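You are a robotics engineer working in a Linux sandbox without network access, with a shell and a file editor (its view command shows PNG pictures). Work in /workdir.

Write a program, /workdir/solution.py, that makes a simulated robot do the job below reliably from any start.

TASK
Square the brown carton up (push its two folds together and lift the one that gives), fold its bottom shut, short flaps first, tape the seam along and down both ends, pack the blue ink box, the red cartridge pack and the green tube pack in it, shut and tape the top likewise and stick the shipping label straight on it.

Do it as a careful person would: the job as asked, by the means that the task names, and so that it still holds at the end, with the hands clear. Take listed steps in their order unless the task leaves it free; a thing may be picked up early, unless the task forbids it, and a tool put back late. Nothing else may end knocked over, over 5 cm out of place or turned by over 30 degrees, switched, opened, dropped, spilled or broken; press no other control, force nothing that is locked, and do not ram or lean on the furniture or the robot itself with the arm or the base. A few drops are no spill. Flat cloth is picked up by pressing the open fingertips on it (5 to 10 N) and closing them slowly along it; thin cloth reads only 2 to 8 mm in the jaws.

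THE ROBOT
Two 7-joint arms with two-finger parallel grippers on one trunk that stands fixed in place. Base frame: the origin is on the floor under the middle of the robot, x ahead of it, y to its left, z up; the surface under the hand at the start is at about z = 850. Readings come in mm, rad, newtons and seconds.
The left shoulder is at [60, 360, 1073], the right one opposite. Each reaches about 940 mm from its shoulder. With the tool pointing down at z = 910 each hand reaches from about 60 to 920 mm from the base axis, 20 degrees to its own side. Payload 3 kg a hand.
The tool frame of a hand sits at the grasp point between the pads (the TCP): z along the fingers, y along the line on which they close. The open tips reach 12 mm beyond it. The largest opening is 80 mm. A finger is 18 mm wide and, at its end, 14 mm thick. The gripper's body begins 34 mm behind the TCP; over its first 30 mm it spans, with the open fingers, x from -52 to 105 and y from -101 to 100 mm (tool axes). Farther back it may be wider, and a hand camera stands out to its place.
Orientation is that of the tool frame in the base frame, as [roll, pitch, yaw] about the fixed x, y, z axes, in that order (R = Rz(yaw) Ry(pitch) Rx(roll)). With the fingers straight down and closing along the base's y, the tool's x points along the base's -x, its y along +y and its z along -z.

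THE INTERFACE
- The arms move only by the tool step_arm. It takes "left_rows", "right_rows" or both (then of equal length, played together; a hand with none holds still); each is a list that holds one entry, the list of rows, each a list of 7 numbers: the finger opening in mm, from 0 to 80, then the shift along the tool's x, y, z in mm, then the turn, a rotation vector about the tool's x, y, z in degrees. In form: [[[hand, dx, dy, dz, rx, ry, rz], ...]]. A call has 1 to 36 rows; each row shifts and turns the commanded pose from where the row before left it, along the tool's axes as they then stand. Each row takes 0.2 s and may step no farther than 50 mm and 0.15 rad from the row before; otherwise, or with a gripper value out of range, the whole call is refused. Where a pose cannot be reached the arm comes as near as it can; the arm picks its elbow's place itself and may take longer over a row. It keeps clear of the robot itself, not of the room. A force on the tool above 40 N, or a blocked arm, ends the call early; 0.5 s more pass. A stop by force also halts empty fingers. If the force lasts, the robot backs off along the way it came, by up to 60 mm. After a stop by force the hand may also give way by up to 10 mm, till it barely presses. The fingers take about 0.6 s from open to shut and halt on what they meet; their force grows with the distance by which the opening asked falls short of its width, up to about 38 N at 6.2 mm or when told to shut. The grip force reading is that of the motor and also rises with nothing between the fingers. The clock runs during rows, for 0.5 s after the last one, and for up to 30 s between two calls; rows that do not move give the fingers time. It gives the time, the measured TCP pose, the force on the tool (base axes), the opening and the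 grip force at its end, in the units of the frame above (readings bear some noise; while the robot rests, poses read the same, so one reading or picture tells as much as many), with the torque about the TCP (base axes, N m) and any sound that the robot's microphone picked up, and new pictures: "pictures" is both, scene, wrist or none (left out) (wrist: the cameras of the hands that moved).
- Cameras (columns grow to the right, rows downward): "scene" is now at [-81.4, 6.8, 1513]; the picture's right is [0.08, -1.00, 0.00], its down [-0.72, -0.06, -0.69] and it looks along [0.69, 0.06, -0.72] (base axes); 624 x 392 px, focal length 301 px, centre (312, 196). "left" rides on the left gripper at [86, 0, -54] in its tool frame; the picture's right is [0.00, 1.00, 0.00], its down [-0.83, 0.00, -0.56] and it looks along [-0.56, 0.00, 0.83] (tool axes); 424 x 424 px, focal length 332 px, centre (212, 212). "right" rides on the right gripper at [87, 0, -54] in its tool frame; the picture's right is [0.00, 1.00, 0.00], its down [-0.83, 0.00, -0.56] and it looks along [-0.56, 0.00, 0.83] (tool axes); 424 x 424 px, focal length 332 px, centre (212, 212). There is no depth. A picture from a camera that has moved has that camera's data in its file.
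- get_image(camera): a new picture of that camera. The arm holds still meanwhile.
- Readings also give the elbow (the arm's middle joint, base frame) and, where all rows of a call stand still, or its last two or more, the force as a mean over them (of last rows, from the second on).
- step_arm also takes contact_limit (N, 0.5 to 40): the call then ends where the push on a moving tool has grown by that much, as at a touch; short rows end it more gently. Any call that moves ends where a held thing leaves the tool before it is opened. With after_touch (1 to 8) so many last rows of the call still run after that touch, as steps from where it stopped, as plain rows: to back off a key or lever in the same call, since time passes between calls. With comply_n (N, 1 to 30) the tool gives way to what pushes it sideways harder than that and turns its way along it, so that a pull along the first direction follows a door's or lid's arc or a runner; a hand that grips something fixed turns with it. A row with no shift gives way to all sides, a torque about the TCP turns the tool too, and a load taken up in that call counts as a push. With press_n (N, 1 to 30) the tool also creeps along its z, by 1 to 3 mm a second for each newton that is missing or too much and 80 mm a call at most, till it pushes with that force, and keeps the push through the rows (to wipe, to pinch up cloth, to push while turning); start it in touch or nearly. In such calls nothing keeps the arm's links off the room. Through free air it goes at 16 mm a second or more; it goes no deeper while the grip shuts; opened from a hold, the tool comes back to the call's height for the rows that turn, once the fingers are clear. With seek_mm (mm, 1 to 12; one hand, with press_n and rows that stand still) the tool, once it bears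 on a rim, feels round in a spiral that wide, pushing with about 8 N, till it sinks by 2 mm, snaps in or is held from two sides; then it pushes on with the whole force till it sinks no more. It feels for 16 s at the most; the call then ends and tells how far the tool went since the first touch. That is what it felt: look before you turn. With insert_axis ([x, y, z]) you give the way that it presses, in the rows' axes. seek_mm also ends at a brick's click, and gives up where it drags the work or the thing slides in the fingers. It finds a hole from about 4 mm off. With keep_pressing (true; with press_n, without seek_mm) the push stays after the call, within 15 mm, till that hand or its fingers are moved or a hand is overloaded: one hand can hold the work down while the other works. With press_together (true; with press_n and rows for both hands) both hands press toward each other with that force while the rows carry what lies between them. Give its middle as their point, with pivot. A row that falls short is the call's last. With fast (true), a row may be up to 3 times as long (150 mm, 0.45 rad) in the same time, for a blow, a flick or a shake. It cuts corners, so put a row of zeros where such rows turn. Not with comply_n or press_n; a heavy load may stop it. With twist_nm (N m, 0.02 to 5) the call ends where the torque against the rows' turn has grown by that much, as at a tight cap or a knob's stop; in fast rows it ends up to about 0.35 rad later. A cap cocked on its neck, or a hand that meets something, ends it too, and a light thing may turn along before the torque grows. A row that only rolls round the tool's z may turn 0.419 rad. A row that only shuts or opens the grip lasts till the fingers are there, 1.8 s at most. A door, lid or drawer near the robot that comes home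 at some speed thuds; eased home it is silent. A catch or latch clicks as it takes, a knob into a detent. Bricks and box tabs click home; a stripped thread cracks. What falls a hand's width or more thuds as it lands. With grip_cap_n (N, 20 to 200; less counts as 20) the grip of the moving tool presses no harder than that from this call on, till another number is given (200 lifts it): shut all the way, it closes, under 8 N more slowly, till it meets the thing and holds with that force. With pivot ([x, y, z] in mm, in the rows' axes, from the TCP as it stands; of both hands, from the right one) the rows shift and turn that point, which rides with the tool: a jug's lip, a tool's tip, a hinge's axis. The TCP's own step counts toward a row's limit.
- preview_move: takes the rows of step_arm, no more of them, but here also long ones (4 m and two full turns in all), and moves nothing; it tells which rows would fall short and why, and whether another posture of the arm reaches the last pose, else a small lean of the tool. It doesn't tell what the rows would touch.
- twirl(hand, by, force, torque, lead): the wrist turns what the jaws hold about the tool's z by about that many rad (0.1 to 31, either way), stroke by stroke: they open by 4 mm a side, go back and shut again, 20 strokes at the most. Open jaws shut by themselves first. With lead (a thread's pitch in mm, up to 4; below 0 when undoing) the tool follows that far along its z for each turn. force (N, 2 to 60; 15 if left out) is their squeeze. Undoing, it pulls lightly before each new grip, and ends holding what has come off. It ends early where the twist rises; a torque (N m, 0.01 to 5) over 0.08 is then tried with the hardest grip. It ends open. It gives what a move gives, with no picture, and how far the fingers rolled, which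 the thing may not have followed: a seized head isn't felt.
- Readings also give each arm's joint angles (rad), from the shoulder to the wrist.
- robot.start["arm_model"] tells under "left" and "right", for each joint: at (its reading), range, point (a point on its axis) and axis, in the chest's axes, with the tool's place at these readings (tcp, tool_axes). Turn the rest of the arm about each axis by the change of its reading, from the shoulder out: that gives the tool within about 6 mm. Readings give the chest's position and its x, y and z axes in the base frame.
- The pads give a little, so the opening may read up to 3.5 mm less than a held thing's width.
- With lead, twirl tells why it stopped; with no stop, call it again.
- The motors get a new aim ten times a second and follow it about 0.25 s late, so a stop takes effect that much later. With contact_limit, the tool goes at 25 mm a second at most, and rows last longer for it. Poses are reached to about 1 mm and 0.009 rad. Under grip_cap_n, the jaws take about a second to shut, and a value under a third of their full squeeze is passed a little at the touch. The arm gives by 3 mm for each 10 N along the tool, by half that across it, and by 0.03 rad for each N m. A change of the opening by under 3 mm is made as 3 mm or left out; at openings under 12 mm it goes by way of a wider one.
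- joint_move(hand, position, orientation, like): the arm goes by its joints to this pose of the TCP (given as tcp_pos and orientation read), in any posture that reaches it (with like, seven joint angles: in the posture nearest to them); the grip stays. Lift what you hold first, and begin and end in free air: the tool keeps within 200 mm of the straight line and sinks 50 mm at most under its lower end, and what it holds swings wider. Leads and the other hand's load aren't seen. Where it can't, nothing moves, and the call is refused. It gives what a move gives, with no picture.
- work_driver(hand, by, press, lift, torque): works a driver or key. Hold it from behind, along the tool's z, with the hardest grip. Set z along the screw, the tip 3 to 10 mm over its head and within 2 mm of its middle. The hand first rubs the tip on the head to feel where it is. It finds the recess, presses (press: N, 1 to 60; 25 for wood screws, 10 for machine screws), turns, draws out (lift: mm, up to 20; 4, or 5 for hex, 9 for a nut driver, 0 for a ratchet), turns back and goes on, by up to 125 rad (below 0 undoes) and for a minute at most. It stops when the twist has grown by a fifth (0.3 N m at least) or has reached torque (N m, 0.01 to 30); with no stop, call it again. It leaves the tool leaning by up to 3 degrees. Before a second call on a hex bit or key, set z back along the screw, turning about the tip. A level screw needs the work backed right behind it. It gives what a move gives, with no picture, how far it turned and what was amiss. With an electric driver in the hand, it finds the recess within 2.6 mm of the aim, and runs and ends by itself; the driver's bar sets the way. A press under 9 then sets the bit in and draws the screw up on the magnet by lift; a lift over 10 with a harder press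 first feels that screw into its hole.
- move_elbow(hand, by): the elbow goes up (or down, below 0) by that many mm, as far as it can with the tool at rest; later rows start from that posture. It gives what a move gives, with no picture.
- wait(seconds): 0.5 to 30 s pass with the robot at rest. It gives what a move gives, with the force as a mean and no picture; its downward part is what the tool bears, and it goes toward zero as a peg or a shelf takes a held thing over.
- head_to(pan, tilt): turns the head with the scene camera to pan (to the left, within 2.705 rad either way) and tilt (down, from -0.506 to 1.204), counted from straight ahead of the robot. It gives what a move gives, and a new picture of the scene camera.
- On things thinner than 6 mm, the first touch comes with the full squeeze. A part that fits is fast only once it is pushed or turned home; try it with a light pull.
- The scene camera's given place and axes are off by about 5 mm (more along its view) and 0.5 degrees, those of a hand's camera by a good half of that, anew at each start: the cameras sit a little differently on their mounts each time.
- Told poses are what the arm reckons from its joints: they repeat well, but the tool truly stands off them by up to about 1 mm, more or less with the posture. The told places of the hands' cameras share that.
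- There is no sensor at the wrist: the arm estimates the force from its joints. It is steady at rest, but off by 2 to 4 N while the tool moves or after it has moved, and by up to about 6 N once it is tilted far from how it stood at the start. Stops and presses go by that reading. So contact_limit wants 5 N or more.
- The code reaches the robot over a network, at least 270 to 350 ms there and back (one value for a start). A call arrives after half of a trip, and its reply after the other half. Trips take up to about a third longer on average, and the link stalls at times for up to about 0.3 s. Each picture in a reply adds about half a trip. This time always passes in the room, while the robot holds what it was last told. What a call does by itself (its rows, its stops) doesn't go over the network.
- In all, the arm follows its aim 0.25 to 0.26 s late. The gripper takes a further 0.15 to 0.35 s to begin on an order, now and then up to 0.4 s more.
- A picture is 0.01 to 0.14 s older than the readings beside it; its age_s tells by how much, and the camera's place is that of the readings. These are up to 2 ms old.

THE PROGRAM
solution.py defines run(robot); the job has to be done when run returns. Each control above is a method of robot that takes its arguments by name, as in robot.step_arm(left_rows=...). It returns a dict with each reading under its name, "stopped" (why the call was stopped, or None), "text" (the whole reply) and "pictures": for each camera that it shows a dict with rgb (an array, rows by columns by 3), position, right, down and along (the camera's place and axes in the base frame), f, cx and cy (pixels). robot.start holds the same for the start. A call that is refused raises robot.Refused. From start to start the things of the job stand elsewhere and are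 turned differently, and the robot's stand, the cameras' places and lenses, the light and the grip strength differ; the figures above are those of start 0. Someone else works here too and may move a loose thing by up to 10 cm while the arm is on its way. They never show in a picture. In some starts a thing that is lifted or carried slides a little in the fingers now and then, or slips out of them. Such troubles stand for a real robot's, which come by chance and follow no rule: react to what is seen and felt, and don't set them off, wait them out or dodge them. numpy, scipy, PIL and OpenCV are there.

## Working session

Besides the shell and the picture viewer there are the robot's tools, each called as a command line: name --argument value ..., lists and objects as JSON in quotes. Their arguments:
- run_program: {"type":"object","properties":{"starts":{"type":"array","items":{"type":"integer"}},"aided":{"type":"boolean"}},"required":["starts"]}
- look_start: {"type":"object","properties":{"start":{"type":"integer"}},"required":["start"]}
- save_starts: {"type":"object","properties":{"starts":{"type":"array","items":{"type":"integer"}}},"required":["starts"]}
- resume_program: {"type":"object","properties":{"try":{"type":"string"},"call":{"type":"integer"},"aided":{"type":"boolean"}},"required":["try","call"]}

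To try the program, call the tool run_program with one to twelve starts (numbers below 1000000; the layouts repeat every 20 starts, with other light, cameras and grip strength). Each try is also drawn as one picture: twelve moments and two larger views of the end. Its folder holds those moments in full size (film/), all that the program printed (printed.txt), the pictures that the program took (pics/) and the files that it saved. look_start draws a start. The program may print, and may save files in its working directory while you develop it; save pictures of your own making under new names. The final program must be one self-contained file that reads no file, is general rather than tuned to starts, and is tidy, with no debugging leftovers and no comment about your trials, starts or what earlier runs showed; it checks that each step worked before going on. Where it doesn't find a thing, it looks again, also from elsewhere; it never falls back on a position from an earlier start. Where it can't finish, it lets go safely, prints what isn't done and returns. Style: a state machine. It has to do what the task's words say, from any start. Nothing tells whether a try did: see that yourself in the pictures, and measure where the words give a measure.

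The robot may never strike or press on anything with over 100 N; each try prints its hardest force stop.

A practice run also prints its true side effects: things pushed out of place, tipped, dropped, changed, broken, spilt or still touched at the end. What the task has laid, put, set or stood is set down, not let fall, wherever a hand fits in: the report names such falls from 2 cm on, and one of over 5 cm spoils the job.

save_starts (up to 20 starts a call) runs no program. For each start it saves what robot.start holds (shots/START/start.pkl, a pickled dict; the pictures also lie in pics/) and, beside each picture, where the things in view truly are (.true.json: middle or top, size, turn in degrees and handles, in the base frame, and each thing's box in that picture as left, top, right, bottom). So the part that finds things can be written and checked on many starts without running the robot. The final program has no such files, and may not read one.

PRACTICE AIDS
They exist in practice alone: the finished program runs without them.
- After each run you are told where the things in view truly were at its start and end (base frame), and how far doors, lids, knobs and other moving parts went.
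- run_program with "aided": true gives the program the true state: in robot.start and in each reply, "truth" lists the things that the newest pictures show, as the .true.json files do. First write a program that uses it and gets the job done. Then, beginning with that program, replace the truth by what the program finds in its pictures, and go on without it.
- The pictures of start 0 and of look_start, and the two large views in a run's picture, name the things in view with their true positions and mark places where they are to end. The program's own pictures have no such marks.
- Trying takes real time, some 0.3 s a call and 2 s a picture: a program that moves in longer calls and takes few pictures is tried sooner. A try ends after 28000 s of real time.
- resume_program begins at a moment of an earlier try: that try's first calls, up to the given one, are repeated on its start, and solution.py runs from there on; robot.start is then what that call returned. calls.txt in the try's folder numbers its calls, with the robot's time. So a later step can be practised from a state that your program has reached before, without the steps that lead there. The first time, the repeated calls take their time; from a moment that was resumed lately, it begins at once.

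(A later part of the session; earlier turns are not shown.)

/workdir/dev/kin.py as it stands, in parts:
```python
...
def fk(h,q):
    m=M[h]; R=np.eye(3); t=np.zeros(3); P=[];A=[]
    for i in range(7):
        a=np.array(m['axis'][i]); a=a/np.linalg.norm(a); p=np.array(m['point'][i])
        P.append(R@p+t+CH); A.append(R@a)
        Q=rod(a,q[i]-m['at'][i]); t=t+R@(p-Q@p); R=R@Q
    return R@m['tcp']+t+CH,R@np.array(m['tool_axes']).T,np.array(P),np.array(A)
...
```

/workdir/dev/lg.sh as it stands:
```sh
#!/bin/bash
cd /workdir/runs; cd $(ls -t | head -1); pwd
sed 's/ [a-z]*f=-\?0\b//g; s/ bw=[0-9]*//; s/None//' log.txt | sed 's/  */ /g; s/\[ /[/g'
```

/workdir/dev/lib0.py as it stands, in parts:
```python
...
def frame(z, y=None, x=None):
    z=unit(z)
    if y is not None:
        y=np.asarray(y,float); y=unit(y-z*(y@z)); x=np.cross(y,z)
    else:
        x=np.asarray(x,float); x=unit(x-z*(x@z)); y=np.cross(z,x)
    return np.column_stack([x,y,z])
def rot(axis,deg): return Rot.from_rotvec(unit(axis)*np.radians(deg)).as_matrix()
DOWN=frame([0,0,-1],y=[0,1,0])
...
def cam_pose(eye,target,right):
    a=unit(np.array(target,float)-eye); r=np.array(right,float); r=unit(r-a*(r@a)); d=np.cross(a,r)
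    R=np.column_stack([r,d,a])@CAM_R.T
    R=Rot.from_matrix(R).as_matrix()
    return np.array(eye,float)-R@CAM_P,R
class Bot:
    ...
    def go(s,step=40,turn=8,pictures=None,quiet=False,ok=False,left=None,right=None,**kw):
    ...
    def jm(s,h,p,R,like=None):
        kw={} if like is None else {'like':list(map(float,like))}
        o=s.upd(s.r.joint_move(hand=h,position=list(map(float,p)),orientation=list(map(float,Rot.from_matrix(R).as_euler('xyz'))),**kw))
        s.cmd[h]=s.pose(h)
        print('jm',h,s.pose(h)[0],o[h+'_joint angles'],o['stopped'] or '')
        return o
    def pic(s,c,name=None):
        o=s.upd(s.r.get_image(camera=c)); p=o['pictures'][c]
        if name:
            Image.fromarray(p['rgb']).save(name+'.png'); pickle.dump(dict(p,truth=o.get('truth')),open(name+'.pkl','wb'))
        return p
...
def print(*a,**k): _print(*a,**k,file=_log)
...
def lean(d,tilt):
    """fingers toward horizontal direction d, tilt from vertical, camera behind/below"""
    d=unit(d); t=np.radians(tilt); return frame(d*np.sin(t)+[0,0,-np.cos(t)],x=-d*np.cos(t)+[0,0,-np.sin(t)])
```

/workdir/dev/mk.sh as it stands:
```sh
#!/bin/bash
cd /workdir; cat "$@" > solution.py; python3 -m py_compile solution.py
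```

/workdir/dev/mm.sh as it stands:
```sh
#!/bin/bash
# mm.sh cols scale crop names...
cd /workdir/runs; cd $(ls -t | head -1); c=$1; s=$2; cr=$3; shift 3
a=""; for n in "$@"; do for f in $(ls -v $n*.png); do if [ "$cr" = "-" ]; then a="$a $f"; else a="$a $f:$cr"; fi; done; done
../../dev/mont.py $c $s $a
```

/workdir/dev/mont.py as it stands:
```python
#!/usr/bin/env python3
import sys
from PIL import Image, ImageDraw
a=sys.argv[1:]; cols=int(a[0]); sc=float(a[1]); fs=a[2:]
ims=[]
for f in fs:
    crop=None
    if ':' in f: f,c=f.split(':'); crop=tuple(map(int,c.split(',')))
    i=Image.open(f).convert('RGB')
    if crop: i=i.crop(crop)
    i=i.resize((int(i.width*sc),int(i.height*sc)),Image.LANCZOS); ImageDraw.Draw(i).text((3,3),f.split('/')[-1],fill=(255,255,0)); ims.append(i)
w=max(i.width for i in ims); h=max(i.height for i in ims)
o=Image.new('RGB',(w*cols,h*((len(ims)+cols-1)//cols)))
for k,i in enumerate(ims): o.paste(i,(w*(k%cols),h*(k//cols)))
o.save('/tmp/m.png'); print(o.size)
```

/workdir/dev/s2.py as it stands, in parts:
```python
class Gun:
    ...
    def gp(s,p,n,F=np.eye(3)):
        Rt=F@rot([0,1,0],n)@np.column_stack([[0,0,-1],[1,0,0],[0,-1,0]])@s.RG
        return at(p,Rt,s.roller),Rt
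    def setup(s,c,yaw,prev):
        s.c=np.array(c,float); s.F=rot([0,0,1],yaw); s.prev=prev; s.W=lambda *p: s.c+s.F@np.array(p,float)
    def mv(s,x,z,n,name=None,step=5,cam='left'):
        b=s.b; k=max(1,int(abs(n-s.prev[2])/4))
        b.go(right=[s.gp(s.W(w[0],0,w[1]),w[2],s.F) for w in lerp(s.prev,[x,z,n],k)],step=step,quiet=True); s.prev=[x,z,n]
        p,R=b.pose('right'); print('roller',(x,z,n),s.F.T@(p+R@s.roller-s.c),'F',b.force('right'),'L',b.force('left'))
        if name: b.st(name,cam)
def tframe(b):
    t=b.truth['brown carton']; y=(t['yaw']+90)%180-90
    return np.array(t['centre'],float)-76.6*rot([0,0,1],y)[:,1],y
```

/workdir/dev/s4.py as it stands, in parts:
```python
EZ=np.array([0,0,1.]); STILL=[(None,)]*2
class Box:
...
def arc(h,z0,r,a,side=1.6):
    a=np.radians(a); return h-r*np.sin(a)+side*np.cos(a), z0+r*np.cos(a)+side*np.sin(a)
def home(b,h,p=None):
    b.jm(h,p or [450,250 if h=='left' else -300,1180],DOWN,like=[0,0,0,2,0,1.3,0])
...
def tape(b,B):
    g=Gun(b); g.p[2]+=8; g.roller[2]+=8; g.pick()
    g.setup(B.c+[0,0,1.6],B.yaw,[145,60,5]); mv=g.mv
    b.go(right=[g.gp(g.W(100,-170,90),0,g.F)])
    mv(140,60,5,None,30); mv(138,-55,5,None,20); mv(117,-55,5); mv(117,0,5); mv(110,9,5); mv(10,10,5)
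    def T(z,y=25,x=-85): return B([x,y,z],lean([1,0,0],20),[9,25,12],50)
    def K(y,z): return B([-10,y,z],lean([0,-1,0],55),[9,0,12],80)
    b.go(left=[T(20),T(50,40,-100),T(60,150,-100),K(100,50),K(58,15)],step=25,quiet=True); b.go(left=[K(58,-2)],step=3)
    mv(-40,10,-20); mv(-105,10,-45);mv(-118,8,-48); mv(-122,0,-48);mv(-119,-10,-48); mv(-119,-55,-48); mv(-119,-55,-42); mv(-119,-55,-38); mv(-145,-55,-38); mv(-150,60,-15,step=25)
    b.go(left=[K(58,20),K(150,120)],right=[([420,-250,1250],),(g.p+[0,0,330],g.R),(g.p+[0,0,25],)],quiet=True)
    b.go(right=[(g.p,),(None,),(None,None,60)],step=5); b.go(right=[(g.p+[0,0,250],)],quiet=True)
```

```bash
cd /workdir && dev/lg.sh; dev/mm.sh 2 1.2 - a4 a5 l4 r4
```

```text
/workdir/runs/026_start3
 C[534, 55, 905] yaw0.0 tilt90 ftf=-34 btf=-34 lw=90 rtf=1 rw=90 
 Q [0.681, -0.36, -0.211, 2.225, -0.394, 1.534, -1.028] [0.237, -0.55, -0.234, 2.41, 0.145, 1.258, -1.576]
t352 r [449.3 -300.5 1179.9] F[0. -0.3 -2.3] g79.8 
 Q [0.712, 0.234, -0.152, 1.789, -0.091, 0.951, -0.96] [0.379, -0.641, 0.536, 2.744, -0.141, 0.625, -0.595]
 Q [0.702, 0.293, -0.143, 1.871, -0.094, 0.808, -0.946] [0.264, -0.52, 0.679, 2.841, -0.234, 0.4, -0.443]
t362 l [540.3 18.2 968.4] F[0.1 0.4 3.9] g80.1 | r [426.8 -61. 944.9] F[-1.2 0.1 1.4] g80.1 
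 a4 C[532, 55, 905] yaw1.0 tilt90 ltf=91 lw=90 ftf=-34 rtf=90 rw=90 btf=-34 
 Q [0.754, 0.241, -0.141, 2.033, 0.044, 0.867, -0.983] [-0.422, -0.22, 1.107, 2.672, -0.738, 0.208, -0.157]
 TEXT right hand out of reach, approached as far as the arm can: row 5 (row 5: the arm would meet the other arm; short by 35.0 mm and 0.0 rad)
t366 r [349.7 -62.5 1036.2] F[0.4 2.1 -2.5] g79.8 SHORT
 Q [0.754, 0.243, -0.14, 2.032, 0.045, 0.871, -0.984] [0.344, -0.581, 0.574, 2.794, -0.197, 0.511, -0.525]
 a5 C[532, 55, 905] yaw1.0 tilt90 ftf=-34 rtf=90 ltf=90 rbf=90 btf=-34 bbf=90 lw=90 lbf=90 
(1496, 1016)
```

View /tmp/m.png

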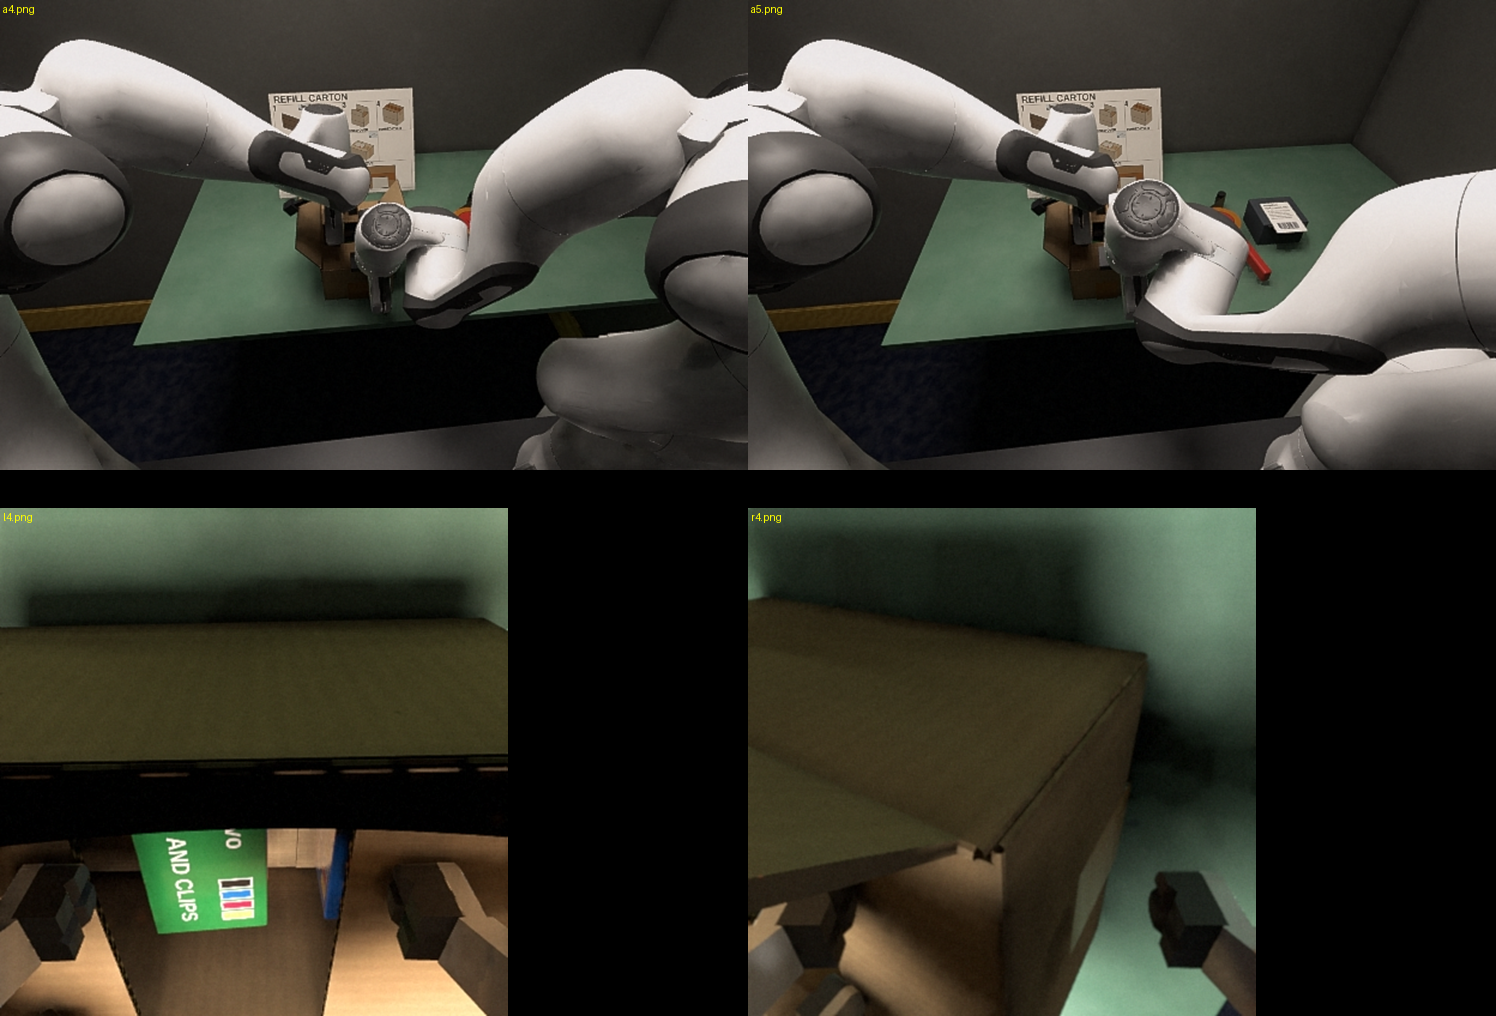

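```bash
cd /workdir/dev && python3 - <<'E'
from kin import *
np.set_printoptions(precision=0,suppress=True)
for ql,qr in (([0.754, 0.243, -0.14, 2.032, 0.045, 0.871, -0.984],[0.344, -0.581, 0.574, 2.794, -0.197, 0.511, -0.525]),([0.754, 0.241, -0.141, 2.033, 0.044, 0.867, -0.983],[-0.422, -0.22, 1.107, 2.672, -0.738, 0.208, -0.157])):
  for h,q in(('left',ql),('right',qr)):
    t,R,P,A=fk(h,q); print(h,t,P[2:].round().tolist())
E
grep -h "other arm" -A1 ../runs/*/log.txt | head -30
```

```text
left [540.  17. 968.] [[115.0, 308.0, 1380.0], [181.0, 262.0, 1360.0], [467.0, 66.0, 1175.0], [467.0, 66.0, 1175.0], [540.0, 17.0, 1068.0]]
right [ 350.  -62. 1036.] [[-103.0, -418.0, 1337.0], [-64.0, -357.0, 1375.0], [208.0, -139.0, 1193.0], [208.0, -139.0, 1193.0], [299.0, -62.0, 1123.0]]
left [541.  18. 969.] [[115.0, 308.0, 1380.0], [181.0, 263.0, 1360.0], [467.0, 67.0, 1176.0], [467.0, 67.0, 1176.0], [541.0, 18.0, 1069.0]]
right [427. -61. 945.] [[-3.0, -332.0, 1381.0], [60.0, -279.0, 1389.0], [310.0, -149.0, 1116.0], [310.0, -149.0, 1116.0], [376.0, -61.0, 1031.0]]
   TEXT right hand out of reach, approached as far as the arm can: row 2 (row 2: the arm would meet the other arm; short by 6.0 mm and 0.0 rad)
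t360 r [422.9 -62.1 974. ] F[-1.2  0.7 -3.6] g79.8 SHORT
--
   TEXT right hand out of reach, approached as far as the arm can: row 4 (row 4: the arm would meet the other arm; short by 9.0 mm and 0.0 rad)
t368 r [ 354.2  -61.8 1029.7] F[ 0.2  1.1 -4.3] g79.8 SHORT
--
   TEXT right hand out of reach, approached as far as the arm can: row 5 (row 5: the arm would meet the other arm; short by 35.0 mm and 0.0 rad)
t366 r [ 349.7  -62.5 1036.2] F[ 0.4  2.1 -2.5] g79.8 SHORT
```

```bash
cd /workdir
cat > dev/e15.py <<'E'
def shut(b,B,out=0):
    def H(x,z,t=0): return B([x,40,z],rot([0,1,0],-t)@lean([0,-1,0],0),[0,40,12],80)
    def N(x,z,y=-40): return B([-x,y,z],rot([0,1,0],-30)@lean([0,1,0],0),[0,-54,12],80)
    q=lambda: print('   Q',b.last['left_joint angles'],b.last['right_joint angles'])
    b.go(left=[H(128,120,12)],right=[N(138,100)],quiet=True); q()
    b.go(left=[H(128,58,12)],right=[N(138,54)],step=15,quiet=True); q()
    A=range(0,103,6)
    b.go(left=[H(*arc(111.6,-4,62+a/25,a*.88),12*(1-a/102)) for a in A],right=[N(*arc(111.6,-4,58,min(a*1.1,93),5-a/30)) for a in A],step=7); b.st('a4'); q()
    def S(y,z): return B([45,-y,z],lean([0,1,0],50),[9,0,12],80)
    a0=-out-14; y0,z0=arc(76.6,0,76,a0)
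    b.go(right=[N(65,15),N(135,45),N(135,70,-170),S(y0+25,75),S(y0+5,arc(76.6,0,50,a0)[1]+5)],quiet=True); q()
    b.go(right=[S(*arc(76.6,0,50,a)) for a in list(range(a0,90,7))+[90]]+[S(26.6,0)],step=7); b.st('a5'); q()
    def T(y,z,g=50): return B([-85,y,z],lean([1,0,0],20),[9,g/2,12],g)
    b.go(left=[H(45,110)],step=20,quiet=True); b.go(left=[T(y0+8,110,80),T(y0+8,z0-15,80)],quiet=True); q()
    b.go(left=[T(arc(76.6,0,56,a)[0],max(z0-15,arc(76.6,0,56,a)[1]) if a<-20 else arc(76.6,0,56,a)[1],80) for a in range(a0,0,7)]+[T(*arc(76.6,0,56-a/20,a),max(50,80-a)) for a in range(0,91,6)]+[T(25,-1)],step=7); q()
    b.go(right=[S(26.6,15),S(70,40),S(150,100)],step=20,quiet=True); b.st('a9','left'); b.st('a8')
def run(robot):
    b=Bot(robot); b.st(); B=Box(*tframe(b),957.6)
    b.go(right=[([450,-300,1180],DOWN)])
    shut(b,B,35); B=Box(*tframe(b),957.6); tape(b,B); b.st('t')
E
dev/mk.sh dev/lib0.py dev/s2.py dev/s4.py dev/e15.py
```

```text
(no output)
```

resume_program --try "023_start3" --call 154 --aided true

```text
start 3: the program ran to its end; ended at 473 s after 43 calls; force stops 0; side effects: none; picture: runs/027_start3/film.png
truly, at the start (base frame, mm): brown carton middle [550.0, 25.0, 852.0], turned -90.0 degrees; blue ink box middle [702.0, 375.0, 872.0], turned -84.0 degrees; brown carton inside top [503.0, 25.0, 928.0], turned -90.0 degrees; red cartridge pack middle [567.0, 374.0, 867.0], turned -171.0 degrees; green tube pack middle [716.0, 210.0, 863.0], turned -143.0 degrees; shipping label middle [575.0, -490.0, 925.0], turned -90.0 degrees; brown carton back top flap middle [641.0, -125.0, 861.0], turned to 0.0 degrees (shut 90.0, open 0.0); brown carton back wall middle [550.0, -125.0, 861.0], turned to 178.0 degrees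 (shut 90.0, open 0.0); red tape gun middle [569.0, -351.0, 879.0], turned 10.0 degrees; brown carton back bottom flap middle [459.0, -125.0, 861.0], turned to 0.0 degrees (shut 90.0, open 0.0); brown carton front top flap middle [641.0, 25.0, 852.0], turned to 0.0 degrees (shut 90.0, open 0.0); brown carton left top flap middle [637.0, 60.0, 858.0], turned to 0.0 degrees (shut 90.0, open 0.0); carton leaflet middle [919.0, -20.0, 983.0], turned -90.0 degrees; brown carton left wall middle [550.0, 60.0, 858.0], turned to 2.0 degrees (shut 90.0, open 0.0); brown carton front bottom flap middle [459.0, 25.0, 852.0], turned to 0.0 degrees (shut 90.0, open 0.0); label feeder middle [601.0, -490.0, 887.0], turned -90.0 degrees
truly, at the end (base frame, mm): brown carton middle [528.0, 47.0, 905.0], turned 5.0 degrees; blue ink box middle [602.0, -21.0, 879.0], turned -85.0 degrees; shipping label middle [575.0, -490.0, 925.0], turned -90.0 degrees; brown carton front top flap middle [530.0, 18.0, 982.0], turned to 51.5 degrees (shut 90.0, open 0.0); brown carton left top flap middle [461.0, -36.0, 956.0], turned to 87.1 degrees (shut 90.0, open 0.0); brown carton right top flap middle [608.0, -23.0, 956.0], turned to 87.1 degrees (shut 90.0, open 0.0); brown carton back top flap middle [538.0, -76.0, 982.0], turned to 51.4 degrees (shut 90.0, open 0.0); brown carton left wall middle [423.0, -39.0, 905.0], turned to 90.0 degrees (shut 90.0, open 0.0); red tape gun middle [569.0, -351.0, 879.0], turned 10.0 degrees; label feeder middle [601.0, -490.0, 887.0], turned -90.0 degrees; brown carton back wall middle [541.0, -106.0, 905.0], turned to 90.0 degrees (shut 90.0, open 0.0)
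truly, parts that move: brown carton back top flap turns from 90 (shut) to 0 (open) degrees: 0 at the start, -34.5 to 90 on the way, 51.4 at the end; brown carton back wall turns from 90 (shut) to 0 (open) degrees: 178 at the start, 89.9 to 178 on the way, 90 at the end; brown carton back bottom flap turns from 90 (shut) to 0 (open) degrees: 0 at the start, 0 to 0 on the way, 0 at the end; brown carton front top flap turns from 90 (shut) to 0 (open) degrees: 0 at the start, -34.1 to 90.3 on the way, 51.5 at the end; brown carton left top flap turns from 90 (shut) to 0 (open) degrees: 0 at the start, 0 to 100.5 on the way, 87.1 at the end; brown carton left wall turns from 90 (shut) to 0 (open) degrees: 2 at the start, 2 to 90.1 on the way, 90 at the end; brown carton front bottom flap turns from 90 (shut) to 0 (open) degrees: 0 at the start, 0 to 0 on the way, 0 at the end; brown carton right top flap turns from 90 (shut) to 0 (open) degrees: 1 at the start, 1 to 90 on the way, 87.1 at the end
```

```bash
cd /workdir && dev/lg.sh; dev/mm.sh 2 1 - a5 a8 a9 t stop
```

```text
/workdir/runs/027_start3
 C[534, 55, 905] yaw0.0 tilt90 ftf=-34 btf=-34 lw=90 rtf=1 rw=90 
t352 r [450.1 -300.5 1179.5] F[0.1 0.3 -2.1] g79.8 
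 Q [0.712, 0.234, -0.154, 1.789, -0.096, 0.951, -0.951] [0.354, -0.614, 0.588, 2.798, -0.164, 0.539, -0.543]
 Q [0.702, 0.291, -0.143, 1.873, -0.101, 0.81, -0.937] [0.257, -0.525, 0.691, 2.847, -0.234, 0.394, -0.442]
t362 l [539.6 18.1 969. ] F[1.8 0.5 3.6] g80.1 | r [426.3 -61. 937.4] F[-0.3 0.5 2.2] g80.1 
 a4 C[533, 56, 905] yaw1.0 tilt90 lw=90 ltf=100 ftf=-34 rtf=89 rw=90 btf=-34 
 Q [0.754, 0.239, -0.14, 2.035, 0.045, 0.869, -0.981] [-0.499, -0.202, 1.178, 2.663, -0.803, 0.204, -0.101]
 Q [0.752, 0.239, -0.14, 2.033, 0.045, 0.873, -0.981] [1.868, -1.185, -1.599, 2.288, -0.518, 0.679, -1.066]
t373 r [577.5 -50.3 975.6] F[2.2 -0.5 4.5] g79.8 
 a5 C[533, 59, 905] yaw1.0 tilt90 btf=88 rtf=90 ftf=-34 ltf=90 rw=90 lw=90 
 Q [0.752, 0.239, -0.14, 2.035, 0.045, 0.873, -0.979] [2.196, -1.138, -1.742, 2.222, -0.572, 0.454, -0.941]
 Q [0.586, -0.206, 0.056, 2.567, -0.391, 0.534, 0.955] [2.196, -1.136, -1.744, 2.222, -0.574, 0.452, -0.941]
t386 l [453.9 -24.7 975.5] F[1.4 -3. 7.9] g49.2 
 Q [0.639, 0.054, 0.164, 2.339, -0.501, 0.557, 1.204] [2.196, -1.136, -1.744, 2.222, -0.574, 0.452, -0.939]
 a9 C[527, 50, 905] yaw5.0 tilt90 ltf=90 lw=90 ftf=87 btf=88 rtf=90 rw=90 
 a8 C[527, 50, 905] yaw5.0 tilt90 ltf=90 lw=90 ftf=87 btf=88 rtf=90 rw=90 
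t394 r [518.7 -376.2 922.6] F[2.2 0.2 -2.2] g60.0 
t396 r [519.3 -376.5 892.3] F[1.6 -0.1 -2.3] g60.0 
t398 r [519. -376.5 892.6] F[2.3 0.6 -2.2] g21.9 
t399 r [518.1 -376.6 933.1] F[-0.1 -1. -6.9] g21.9 
t402 r [518.4 -376.9 1221.8] F[0.6 -1.1 -5.9] g21.9 
t406 r [681.3 -198.2 1243. ] F[3.1 -1.1 -6.3] g21.9 
roller (140, 60, 5) [139.5 1.3 59.5] F [4.1 -1.9 -6.8] L [0. -0.2 8.7]
roller (138, -55, 5) [137.1 1.8 -55.6] F [2. 1.3 -5.8] L [-0.2 0.6 9. ]
roller (117, -55, 5) [123.4 2. -57. ] F [8.1 1. -6.3] L [-0.4 0.4 8.5]
roller (117, 0, 5) [121.5 1.5 -0.9] F [7.2 0. -5.3] L [-1.2 0.6 9.1]
roller (110, 9, 5) [112.5 1.9 8.1] F [5.3 -0.7 -3.4] L [-0.1 0.3 6.4]
roller (10, 10, 5) [8.8 2.1 10.2] F [3.7 -1.1 1.8] L [0.2 -0.1 5.8]
t430 l [518.7 35.6 973.2] F[-0.4 1.2 5.2] g79.8 
roller (-40, 10, -20) [-39.6 2.3 10.3] F [3.7 0. 0.6] L [-0.7 1.2 5.9]
roller (-105, 10, -45) [-104.2 1.9 10.6] F [3.3 -0.5 -2.8] L [-0.2 0.7 5.6]
roller (-118, 8, -48) [-120.2 0.7 6.7] F [2.6 -1.8 -6. ] L [-0.8 1.2 6.7]
roller (-122, 0, -48) [-124.6 2.3 -1.3] F [0.5 -1.5 -5.3] L [-1.1 1.2 6.6]
roller (-119, -10, -48) [-124.3 2.9 -14.1] F [-3.6 -0.4 -4.9] L [0. 0.3 6.8]
roller (-119, -55, -48) [-124.4 2.2 -57.7] F [-0.4 -0.9 -4.9] L [0. 0.4 7. ]
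roller (-119, -55, -42) [-125.2 1.5 -57.7] F [-3.6 -0.8 -4.8] L [1. 0.7 6.8]
roller (-119, -55, -38) [-126.5 1.2 -57.6] F [-5.4 -1.5 -5.4] L [1.7 0.3 7.1]
roller (-145, -55, -38) [-146.8 1.2 -55.5] F [3.1 0.5 -6.2] L [1.1 1.3 7.5]
roller (-150, 60, -15) [-150.6 1. 60.4] F [2.4 0.6 -5.7] L [0.9 0.3 7.6]
t470 r [518.2 -376.3 892.2] F[1.1 -0.2 -0.9] g60.0 
 t C[528, 47, 905] yaw5.0 tilt90 ftf=52 ltf=87 rtf=87 btf=51 lw=90 rw=90 
(1248, 848)ls: cannot access 'stop*.png': No such file or directory
```

View /tmp/m.png

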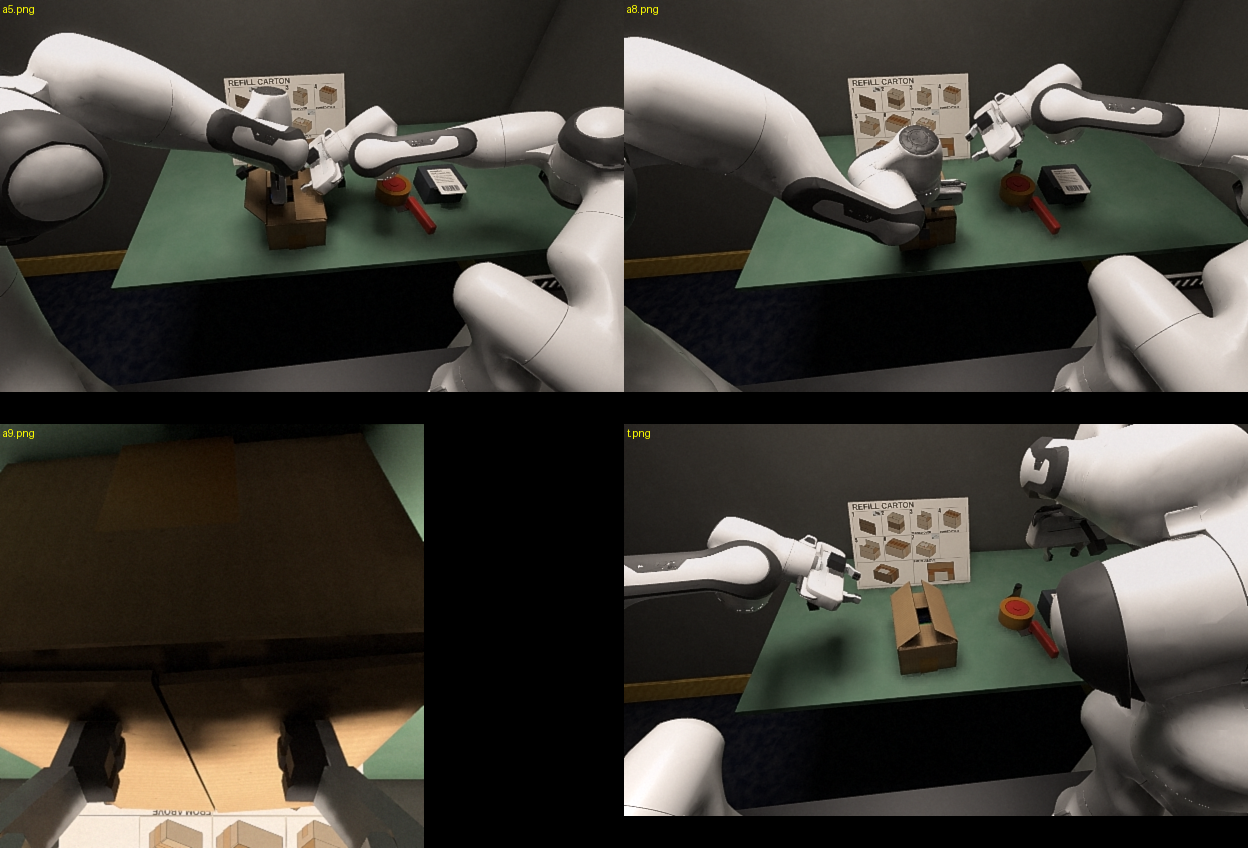

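```bash
cd /workdir && sed -n 170,180p runs/027_start3/calls.txt; cat dev/e10.py | tail -20; grep -n "roller\|TEXT" runs/015_start3/log.txt | head -20
cat > dev/e16.py <<'E'
def run(robot):
    b=Bot(robot); b.st(None,'left'); B=Box(*tframe(b),957.6)
    g=Gun(b); g.p[2]+=8; g.roller[2]+=8
    g.setup(B.c+[0,0,1.6],B.yaw,[145,60,5]); mv=g.mv
    b.go(right=[g.gp(g.W(100,-170,90),0,g.F)]); b.st('g0','right')
    mv(140,60,5,None,30)
    for n in (10,15,20,26,32):
        mv(138,-55,n,None,20); mv(117,-55,n); b.st('g%d'%n,'right'); mv(117,-5,n)
        if 'rip' in b.lasto['text'].replace('grip',''): break
        mv(138,-5,n)
    b.st('h','right'); b.st('hs')
E
dev/mk.sh dev/lib0.py dev/s2.py dev/s4.py dev/e16.py
```

```text
170 394.1 s step_arm
171 396.2 s step_arm
172 397.8 s step_arm
173 399.4 s step_arm
174 401.9 s step_arm
175 406.1 s step_arm
176 408.5 s step_arm
177 411.3 s step_arm
178 413.2 s step_arm
179 416.2 s step_arm
180 417.6 s step_arm
def run(robot):
    b=Bot(robot); square(b); turn(b,(520,-40,0)); shut(b,1032)
    b.go(right=[cam_pose(np.array([620,-260,1180.]),[540,-40,1020],[-1,-.3,0])]); b.st('b0','right')
    print({k:t['centre'] for k,t in b.truth.items() if 'wall' in k})
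    g=Gun(b); g.pick()
    b.go(right=[g.gp([680,-200,1100],0)]); b.st('b1','right');b.st('b2','left');b.st('b3')
2:     roller [161.1  -1.2  59.5] 20 [0.41, 0.2, -0.04] L [ 1.4 -0.1 11.8]
5:     roller [149.6  -1.4 -55.1] 20 [0.3, 0.28, -0.04] L [ 1.2  0.  12.3]
7:     roller [128.   -0.8 -55.6] 20 [0.16, 0.3, -0.13] L [ 0.9 -0.2 12.3]
9:     roller [124.3  -1.2 -56.1] 20 [0.47, 0.04, -0.09] L [ 1.1 -0.2 12.2]
11:     roller [123.2  -1.8 -57.8] 20 [0.53, -0.64, 0.07] L [-0.7  0.1 12.4]
13:   TEXT heard: rip
15:     roller [122.1  -1.7 -28.5] 20 [0.41, -0.6, -0.13] L [-1.8 -0.3 12.6]
16:   TEXT heard: rip
18:     roller [122.1  -2.   -2.7] 20 [0.46, -0.4, -0.19] L [-1.2 -0.4 12.4]
20:   TEXT heard: rip
22:     roller [111.7  -1.1   8.8] 10 [0.43, 0.07, -0.2] L [ 0.9 -0.6 12. ]
24:   TEXT heard: rip
26:     roller [77.7 -0.3 10.4] 0 [0.36, 0.57, -0.05] L [ 0.9 -0.5 11.8]
28:   TEXT heard: rip, rip
30:     roller [29.6 -1.1 10.2] 0 [0.29, 0.51, -0.1] L [ 1.  -0.4 11.5]
```

resume_program --try "027_start3" --call 174 --aided true

```text
start 3: the program ran to its end; ended at 418 s after 10 calls; force stops 0; side effects: ord carton back top is still touched; ord carton front top is still touched; ord gun is still touched; picture: runs/028_start3/film.png
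truly, at the start (base frame, mm): brown carton middle [550.0, 25.0, 852.0], turned -90.0 degrees; blue ink box middle [702.0, 375.0, 872.0], turned -84.0 degrees; brown carton inside top [503.0, 25.0, 928.0], turned -90.0 degrees; red cartridge pack middle [567.0, 374.0, 867.0], turned -171.0 degrees; green tube pack middle [716.0, 210.0, 863.0], turned -143.0 degrees; shipping label middle [575.0, -490.0, 925.0], turned -90.0 degrees; brown carton back top flap middle [641.0, -125.0, 861.0], turned to 0.0 degrees (shut 90.0, open 0.0); brown carton back wall middle [550.0, -125.0, 861.0], turned to 178.0 degrees (shut 90.0, open 0.0); red tape gun middle [569.0, -351.0, 879.0], turned 10.0 degrees; brown carton back bottom flap middle [459.0, -125.0, 861.0], turned to 0.0 degrees (shut 90.0, open 0.0); brown carton front top flap middle [641.0, 25.0, 852.0], turned to 0.0 degrees (shut 90.0, open 0.0); brown carton left top flap middle [637.0, 60.0, 858.0], turned to 0.0 degrees (shut 90.0, open 0.0); carton leaflet middle [919.0, -20.0, 983.0], turned -90.0 degrees; brown carton left wall middle [550.0, 60.0, 858.0], turned to 2.0 degrees (shut 90.0, open 0.0); brown carton front bottom flap middle [459.0, 25.0, 852.0], turned to 0.0 degrees (shut 90.0, open 0.0); label feeder middle [601.0, -490.0, 887.0], turned -90.0 degrees
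truly, at the end (base frame, mm): brown carton middle [527.0, 50.0, 905.0], turned 5.0 degrees; brown carton left top flap middle [460.0, -32.0, 954.0], turned to 89.6 degrees (shut 90.0, open 0.0); brown carton left wall middle [422.0, -36.0, 905.0], turned to 90.0 degrees (shut 90.0, open 0.0); red tape gun middle [727.0, -10.0, 1087.0], turned -177.0 degrees; brown carton front top flap middle [530.0, 12.0, 959.0], turned to 88.1 degrees (shut 90.0, open 0.0); brown carton back top flap middle [536.0, -65.0, 959.0], turned to 88.7 degrees (shut 90.0, open 0.0); brown carton right top flap middle [607.0, -20.0, 954.0], turned to 89.6 degrees (shut 90.0, open 0.0); brown carton right wall middle [645.0, -17.0, 905.0], turned to 90.0 degrees (shut 90.0, open 0.0); carton leaflet middle [919.0, -20.0, 983.0], turned -90.0 degrees
truly, parts that move: brown carton back top flap turns from 90 (shut) to 0 (open) degrees: 0 at the start, -34.5 to 89.5 on the way, 88.7 at the end; brown carton back wall turns from 90 (shut) to 0 (open) degrees: 178 at the start, 89.9 to 178 on the way, 90 at the end; brown carton back bottom flap turns from 90 (shut) to 0 (open) degrees: 0 at the start, 0 to 0 on the way, 0 at the end; brown carton front top flap turns from 90 (shut) to 0 (open) degrees: 0 at the start, -34.1 to 88.1 on the way, 88.1 at the end; brown carton left top flap turns from 90 (shut) to 0 (open) degrees: 0 at the start, 0 to 100.5 on the way, 89.6 at the end; brown carton left wall turns from 90 (shut) to 0 (open) degrees: 2 at the start, 2 to 90.1 on the way, 90 at the end; brown carton front bottom flap turns from 90 (shut) to 0 (open) degrees: 0 at the start, 0 to 0 on the way, 0 at the end; brown carton right top flap turns from 90 (shut) to 0 (open) degrees: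 1 at the start, 1 to 89.7 on the way, 89.6 at the end
```

```bash
cd /workdir && dev/lg.sh; dev/mm.sh 3 1 - g0 g10 g20 h
```

```text
/workdir/runs/028_start3
 C[527, 50, 905] yaw5.0 tilt90 ltf=90 lw=90 ftf=88 btf=89 rtf=90 rw=90 
t407 r [681.9 -198.1 1244.9] F[0.9 -0.4 -5.9] g21.9 
 g0 C[527, 50, 905] yaw5.0 tilt90 ltf=90 lw=90 ftf=88 btf=89 rtf=90 rw=90 
roller (140, 60, 5) [139.5 0.9 60.6] F [2.3 0.2 -8.6] L [0.1 -0.2 8.5]
roller (138, -55, 10) [137.6 1.6 -54.7] F [3. -0.8 -6.3] L [0.1 0. 8.8]
 TEXT heard: rip
roller (117, -55, 10) [123.5 0.3 -54.8] F [6. 0.4 -7.9] L [0. 0.5 8.7]
 g10 C[527, 50, 905] yaw5.0 tilt90 ltf=90 lw=90 ftf=88 btf=89 rtf=90 rw=90 
 TEXT heard: rip
roller (117, -5, 10) [123.4 0.2 -6.3] F [6.8 -1.3 -6. ] L [-0.4 0.7 8.4]
 h C[527, 50, 905] yaw5.0 tilt90 ltf=90 lw=90 ftf=88 btf=89 rtf=90 rw=90 
 hs C[527, 50, 905] yaw5.0 tilt90 ltf=90 lw=90 ftf=88 btf=89 rtf=90 rw=90 
(1872, 848)ls: cannot access 'g20*.png': No such file or directory
```

View /tmp/m.png

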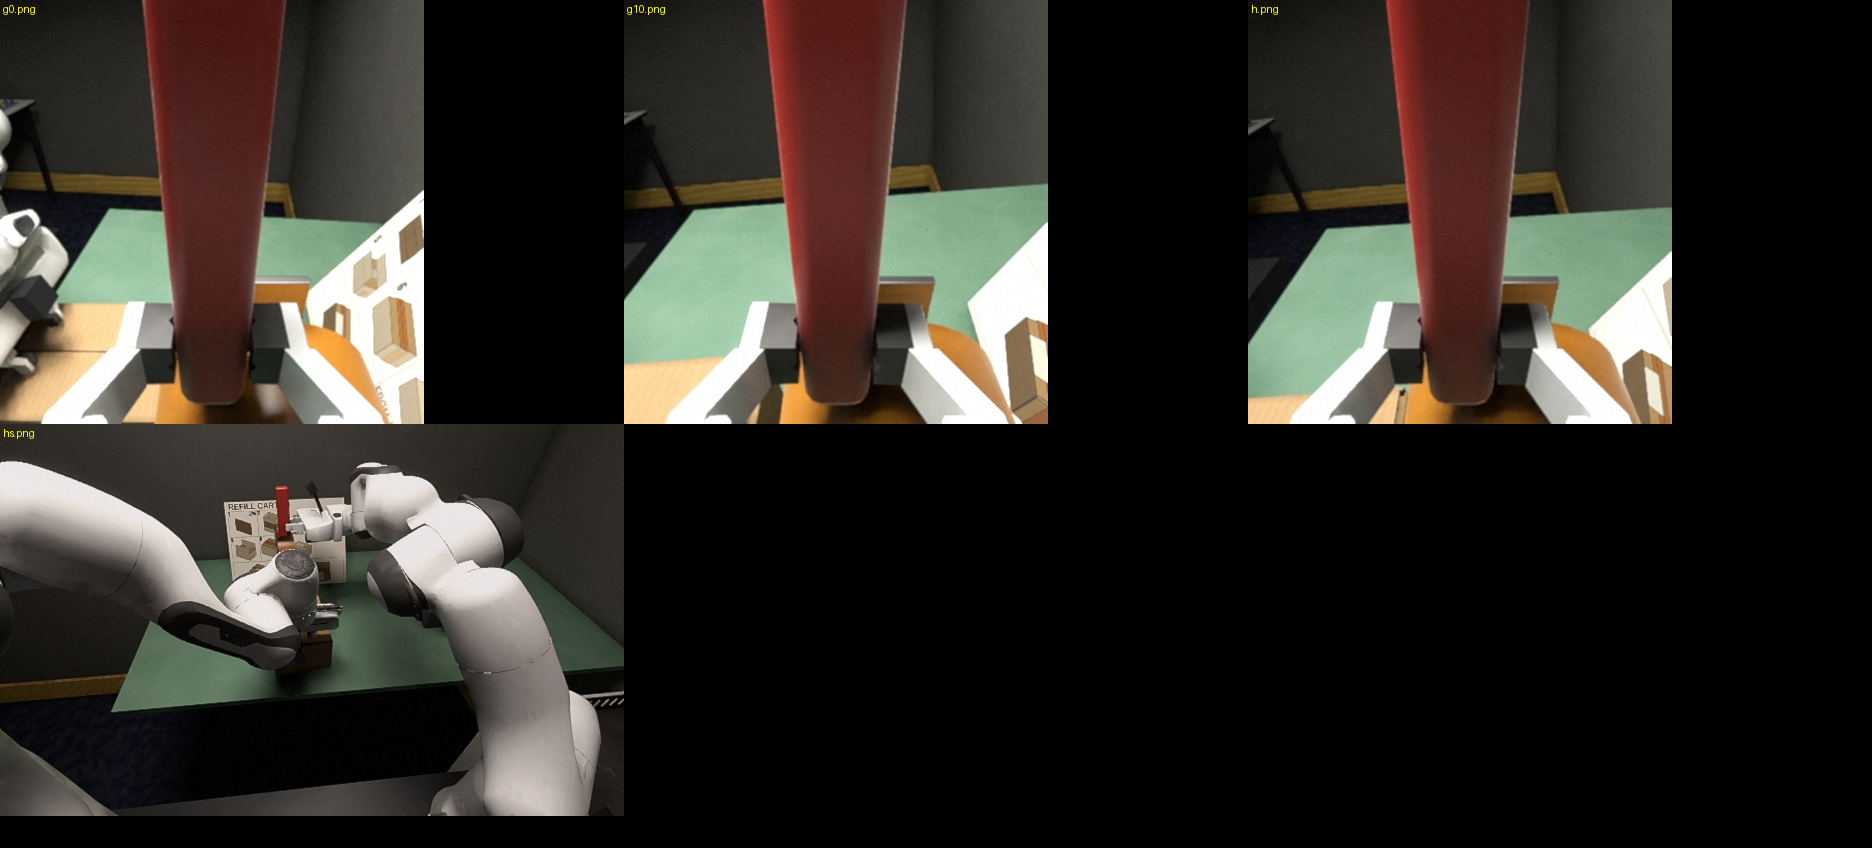

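```bash
cd /workdir
python3 - <<'E'
s=open('dev/s4.py').read()
s=s.replace("mv(138,-55,5,None,20); mv(117,-55,5); mv(117,0,5)","mv(138,-55,16,None,20); mv(117,-55,16); mv(117,0,12)")
open('dev/s4.py','w').write(s)
E
cat > dev/s5.py <<'E'
def LR(be,psi=0,side=1):
    return rot([0,1,0],be)@rot(EZ,psi)@frame([1,0,0],x=[0,side,0])
def rep(b,n,cam='left'):
    b.pic('right',n); b.pic(cam,'s'+n); t=b.truth['shipping label']; print('   ',n,t['centre'],t['yaw'],t['tilt'],t['foot_top_z'],b.last['right_joint angles'])
E
cat > dev/e17.py <<'E'
def run(robot):
    b=Bot(robot); b.st(None,'left'); B=Box(*tframe(b),957.6); tape(b,B); home(b,'left'); home(b,'right'); b.st('t'); B=Box(*tframe(b),959.2)
    R=LR(40)
    b.jm('right',[490,-490,1030],R,like=[.4,.1,-.6,2.6,2.3,.5,-.7])
    b.go(right=[([500,-490,932],R,40)]); b.go(right=[([533,-490,930],),([533,-490,944.3],)]+STILL,step=5); rep(b,'l1','scene')
    b.go(right=[(None,None,0)]+STILL); rep(b,'l2','scene')
    b.go(right=[([538,-490,965],),([560,-490,1010],)],step=4); rep(b,'l3','scene')
    b.go(right=[([560,-490,1080],)],step=10); rep(b,'l4','scene')
    def P(a,r=76): a=np.radians(a); return B([50-r*np.cos(a),-25,r*np.sin(a)],LR(45),[0,0,30])
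    b.go(right=[P(60,130)],left=[cam_pose(B.c+B.F@[0,200,70],B.c+B.F@[0,-25,10],B.F@[1,0,0])]); rep(b,'l5')
E
dev/mk.sh dev/lib0.py dev/s2.py dev/s4.py dev/s5.py dev/e17.py
```

```text
(no output)
```

resume_program --try "027_start3" --call 169 --aided true

```text
start 3: the program crashed; ended at 407 s after 8 calls; force stops 0; side effects: ord carton back top is still touched; ord carton front top is still touched; picture: runs/029_start3/film.png
truly, at the start (base frame, mm): brown carton middle [550.0, 25.0, 852.0], turned -90.0 degrees; blue ink box middle [702.0, 375.0, 872.0], turned -84.0 degrees; brown carton inside top [503.0, 25.0, 928.0], turned -90.0 degrees; red cartridge pack middle [567.0, 374.0, 867.0], turned -171.0 degrees; green tube pack middle [716.0, 210.0, 863.0], turned -143.0 degrees; shipping label middle [575.0, -490.0, 925.0], turned -90.0 degrees; brown carton back top flap middle [641.0, -125.0, 861.0], turned to 0.0 degrees (shut 90.0, open 0.0); brown carton back wall middle [550.0, -125.0, 861.0], turned to 178.0 degrees (shut 90.0, open 0.0); red tape gun middle [569.0, -351.0, 879.0], turned 10.0 degrees; brown carton back bottom flap middle [459.0, -125.0, 861.0], turned to 0.0 degrees (shut 90.0, open 0.0); brown carton front top flap middle [641.0, 25.0, 852.0], turned to 0.0 degrees (shut 90.0, open 0.0); brown carton left top flap middle [637.0, 60.0, 858.0], turned to 0.0 degrees (shut 90.0, open 0.0); carton leaflet middle [919.0, -20.0, 983.0], turned -90.0 degrees; brown carton left wall middle [550.0, 60.0, 858.0], turned to 2.0 degrees (shut 90.0, open 0.0); brown carton front bottom flap middle [459.0, 25.0, 852.0], turned to 0.0 degrees (shut 90.0, open 0.0); label feeder middle [601.0, -490.0, 887.0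], turned -90.0 degrees
truly, at the end (base frame, mm): brown carton middle [527.0, 50.0, 905.0], turned 5.0 degrees; green tube pack middle [523.0, -22.0, 902.0], turned -85.0 degrees; shipping label middle [575.0, -490.0, 925.0], turned -90.0 degrees; brown carton left top flap middle [460.0, -33.0, 955.0], turned to 89.4 degrees (shut 90.0, open 0.0); brown carton left wall middle [422.0, -36.0, 905.0], turned to 90.0 degrees (shut 90.0, open 0.0); brown carton front top flap middle [531.0, 12.0, 962.0], turned to 83.6 degrees (shut 90.0, open 0.0); brown carton back top flap middle [537.0, -65.0, 961.0], turned to 85.3 degrees (shut 90.0, open 0.0); brown carton back wall middle [540.0, -103.0, 905.0], turned to 90.0 degrees (shut 90.0, open 0.0); brown carton right top flap middle [607.0, -20.0, 955.0], turned to 89.4 degrees (shut 90.0, open 0.0); brown carton right wall middle [645.0, -17.0, 905.0], turned to 90.0 degrees (shut 90.0, open 0.0); red tape gun middle [770.0, -74.0, 879.0], turned -85.0 degrees; carton leaflet middle [944.0, -12.0, 983.0], turned -87.0 degrees
truly, parts that move: brown carton back top flap turns from 90 (shut) to 0 (open) degrees: 0 at the start, -34.5 to 89.5 on the way, 85.3 at the end; brown carton back wall turns from 90 (shut) to 0 (open) degrees: 178 at the start, 89.9 to 178 on the way, 90 at the end; brown carton back bottom flap turns from 90 (shut) to 0 (open) degrees: 0 at the start, 0 to 0 on the way, 0 at the end; brown carton front top flap turns from 90 (shut) to 0 (open) degrees: 0 at the start, -34.1 to 88.2 on the way, 83.6 at the end; brown carton left top flap turns from 90 (shut) to 0 (open) degrees: 0 at the start, 0 to 100.5 on the way, 89.4 at the end; brown carton left wall turns from 90 (shut) to 0 (open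) degrees: 2 at the start, 2 to 90.1 on the way, 90 at the end; brown carton front bottom flap turns from 90 (shut) to 0 (open) degrees: 0 at the start, 0 to 0 on the way, 0 at the end; brown carton right top flap turns from 90 (shut) to 0 (open) degrees: 1 at the start, 1 to 89.7 on the way, 89.4 at the end
Traceback (most recent call last):
  File "solution.py", line 210, in run
    b=Bot(robot); b.st(None,'left'); B=Box(*tframe(b),957.6); tape(b,B); home(b,'left'); home(b,'right'); b.st('t'); B=Box(*tframe(b),959.2)
                                                              ~~~~^^^^^
  File "solution.py", line 197, in tape
    b.go(right=[g.gp(g.W(100,-170,90),0,g.F)])
    ~~~~^^^^^^^^^^^^^^^^^^^^^^^^^^^^^^^^^^^^^^
  File "solution.py", line 76, in go
    if not ok: s.st('stop'); raise RuntimeError('stopped')
                             ^^^^^^^^^^^^^^^^^^^^^^^^^^^^^
RuntimeError: stopped
```

```bash
cd /workdir && dev/lg.sh; dev/mm.sh 4 .8 - t l sl5 stop
```

```text
/workdir/runs/029_start3
 C[527, 50, 905] yaw5.0 tilt90 ltf=90 lw=90 ftf=87 btf=88 rtf=90 rw=90 
t394 r [519.4 -376.3 923.1] F[-0.5 -0.5 -2.5] g60.0 
t396 r [518.8 -376.7 892.4] F[0.9 -0.3 -0.5] g60.0 
t398 r [518.5 -376.8 892.5] F[1.4 -0.1 -0.1] g21.9 
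t400 r [518.2 -376.5 932.9] F[1.2 -0.2 -7.4] g21.9 
t402 r [518.6 -377.1 1223. ] F[0.4 -0.9 -7.1] g21.9 
 TEXT heard: thud
t407 r [681.4 -198.5 1244.5] F[1.8 0. -1.3] g0.0 stopped in row 16 (right hand): the held thing left the tool; the commanded pose is now the measured one
 Q [0.637, 0.047, 0.166, 2.339, -0.494, 0.56, 1.199] [0.62, 0.443, -0.892, 1.651, 1.772, 1.984, 1.187]
 stop C[527, 50, 905] yaw5.0 tilt90 ltf=89 lw=90 ftf=84 btf=85 rtf=89 rw=90 
(1996, 313)ls: cannot access 't*.png': No such file or directory
ls: cannot access 'l*.png': No such file or directory
ls: cannot access 'sl5*.png': No such file or directory
```

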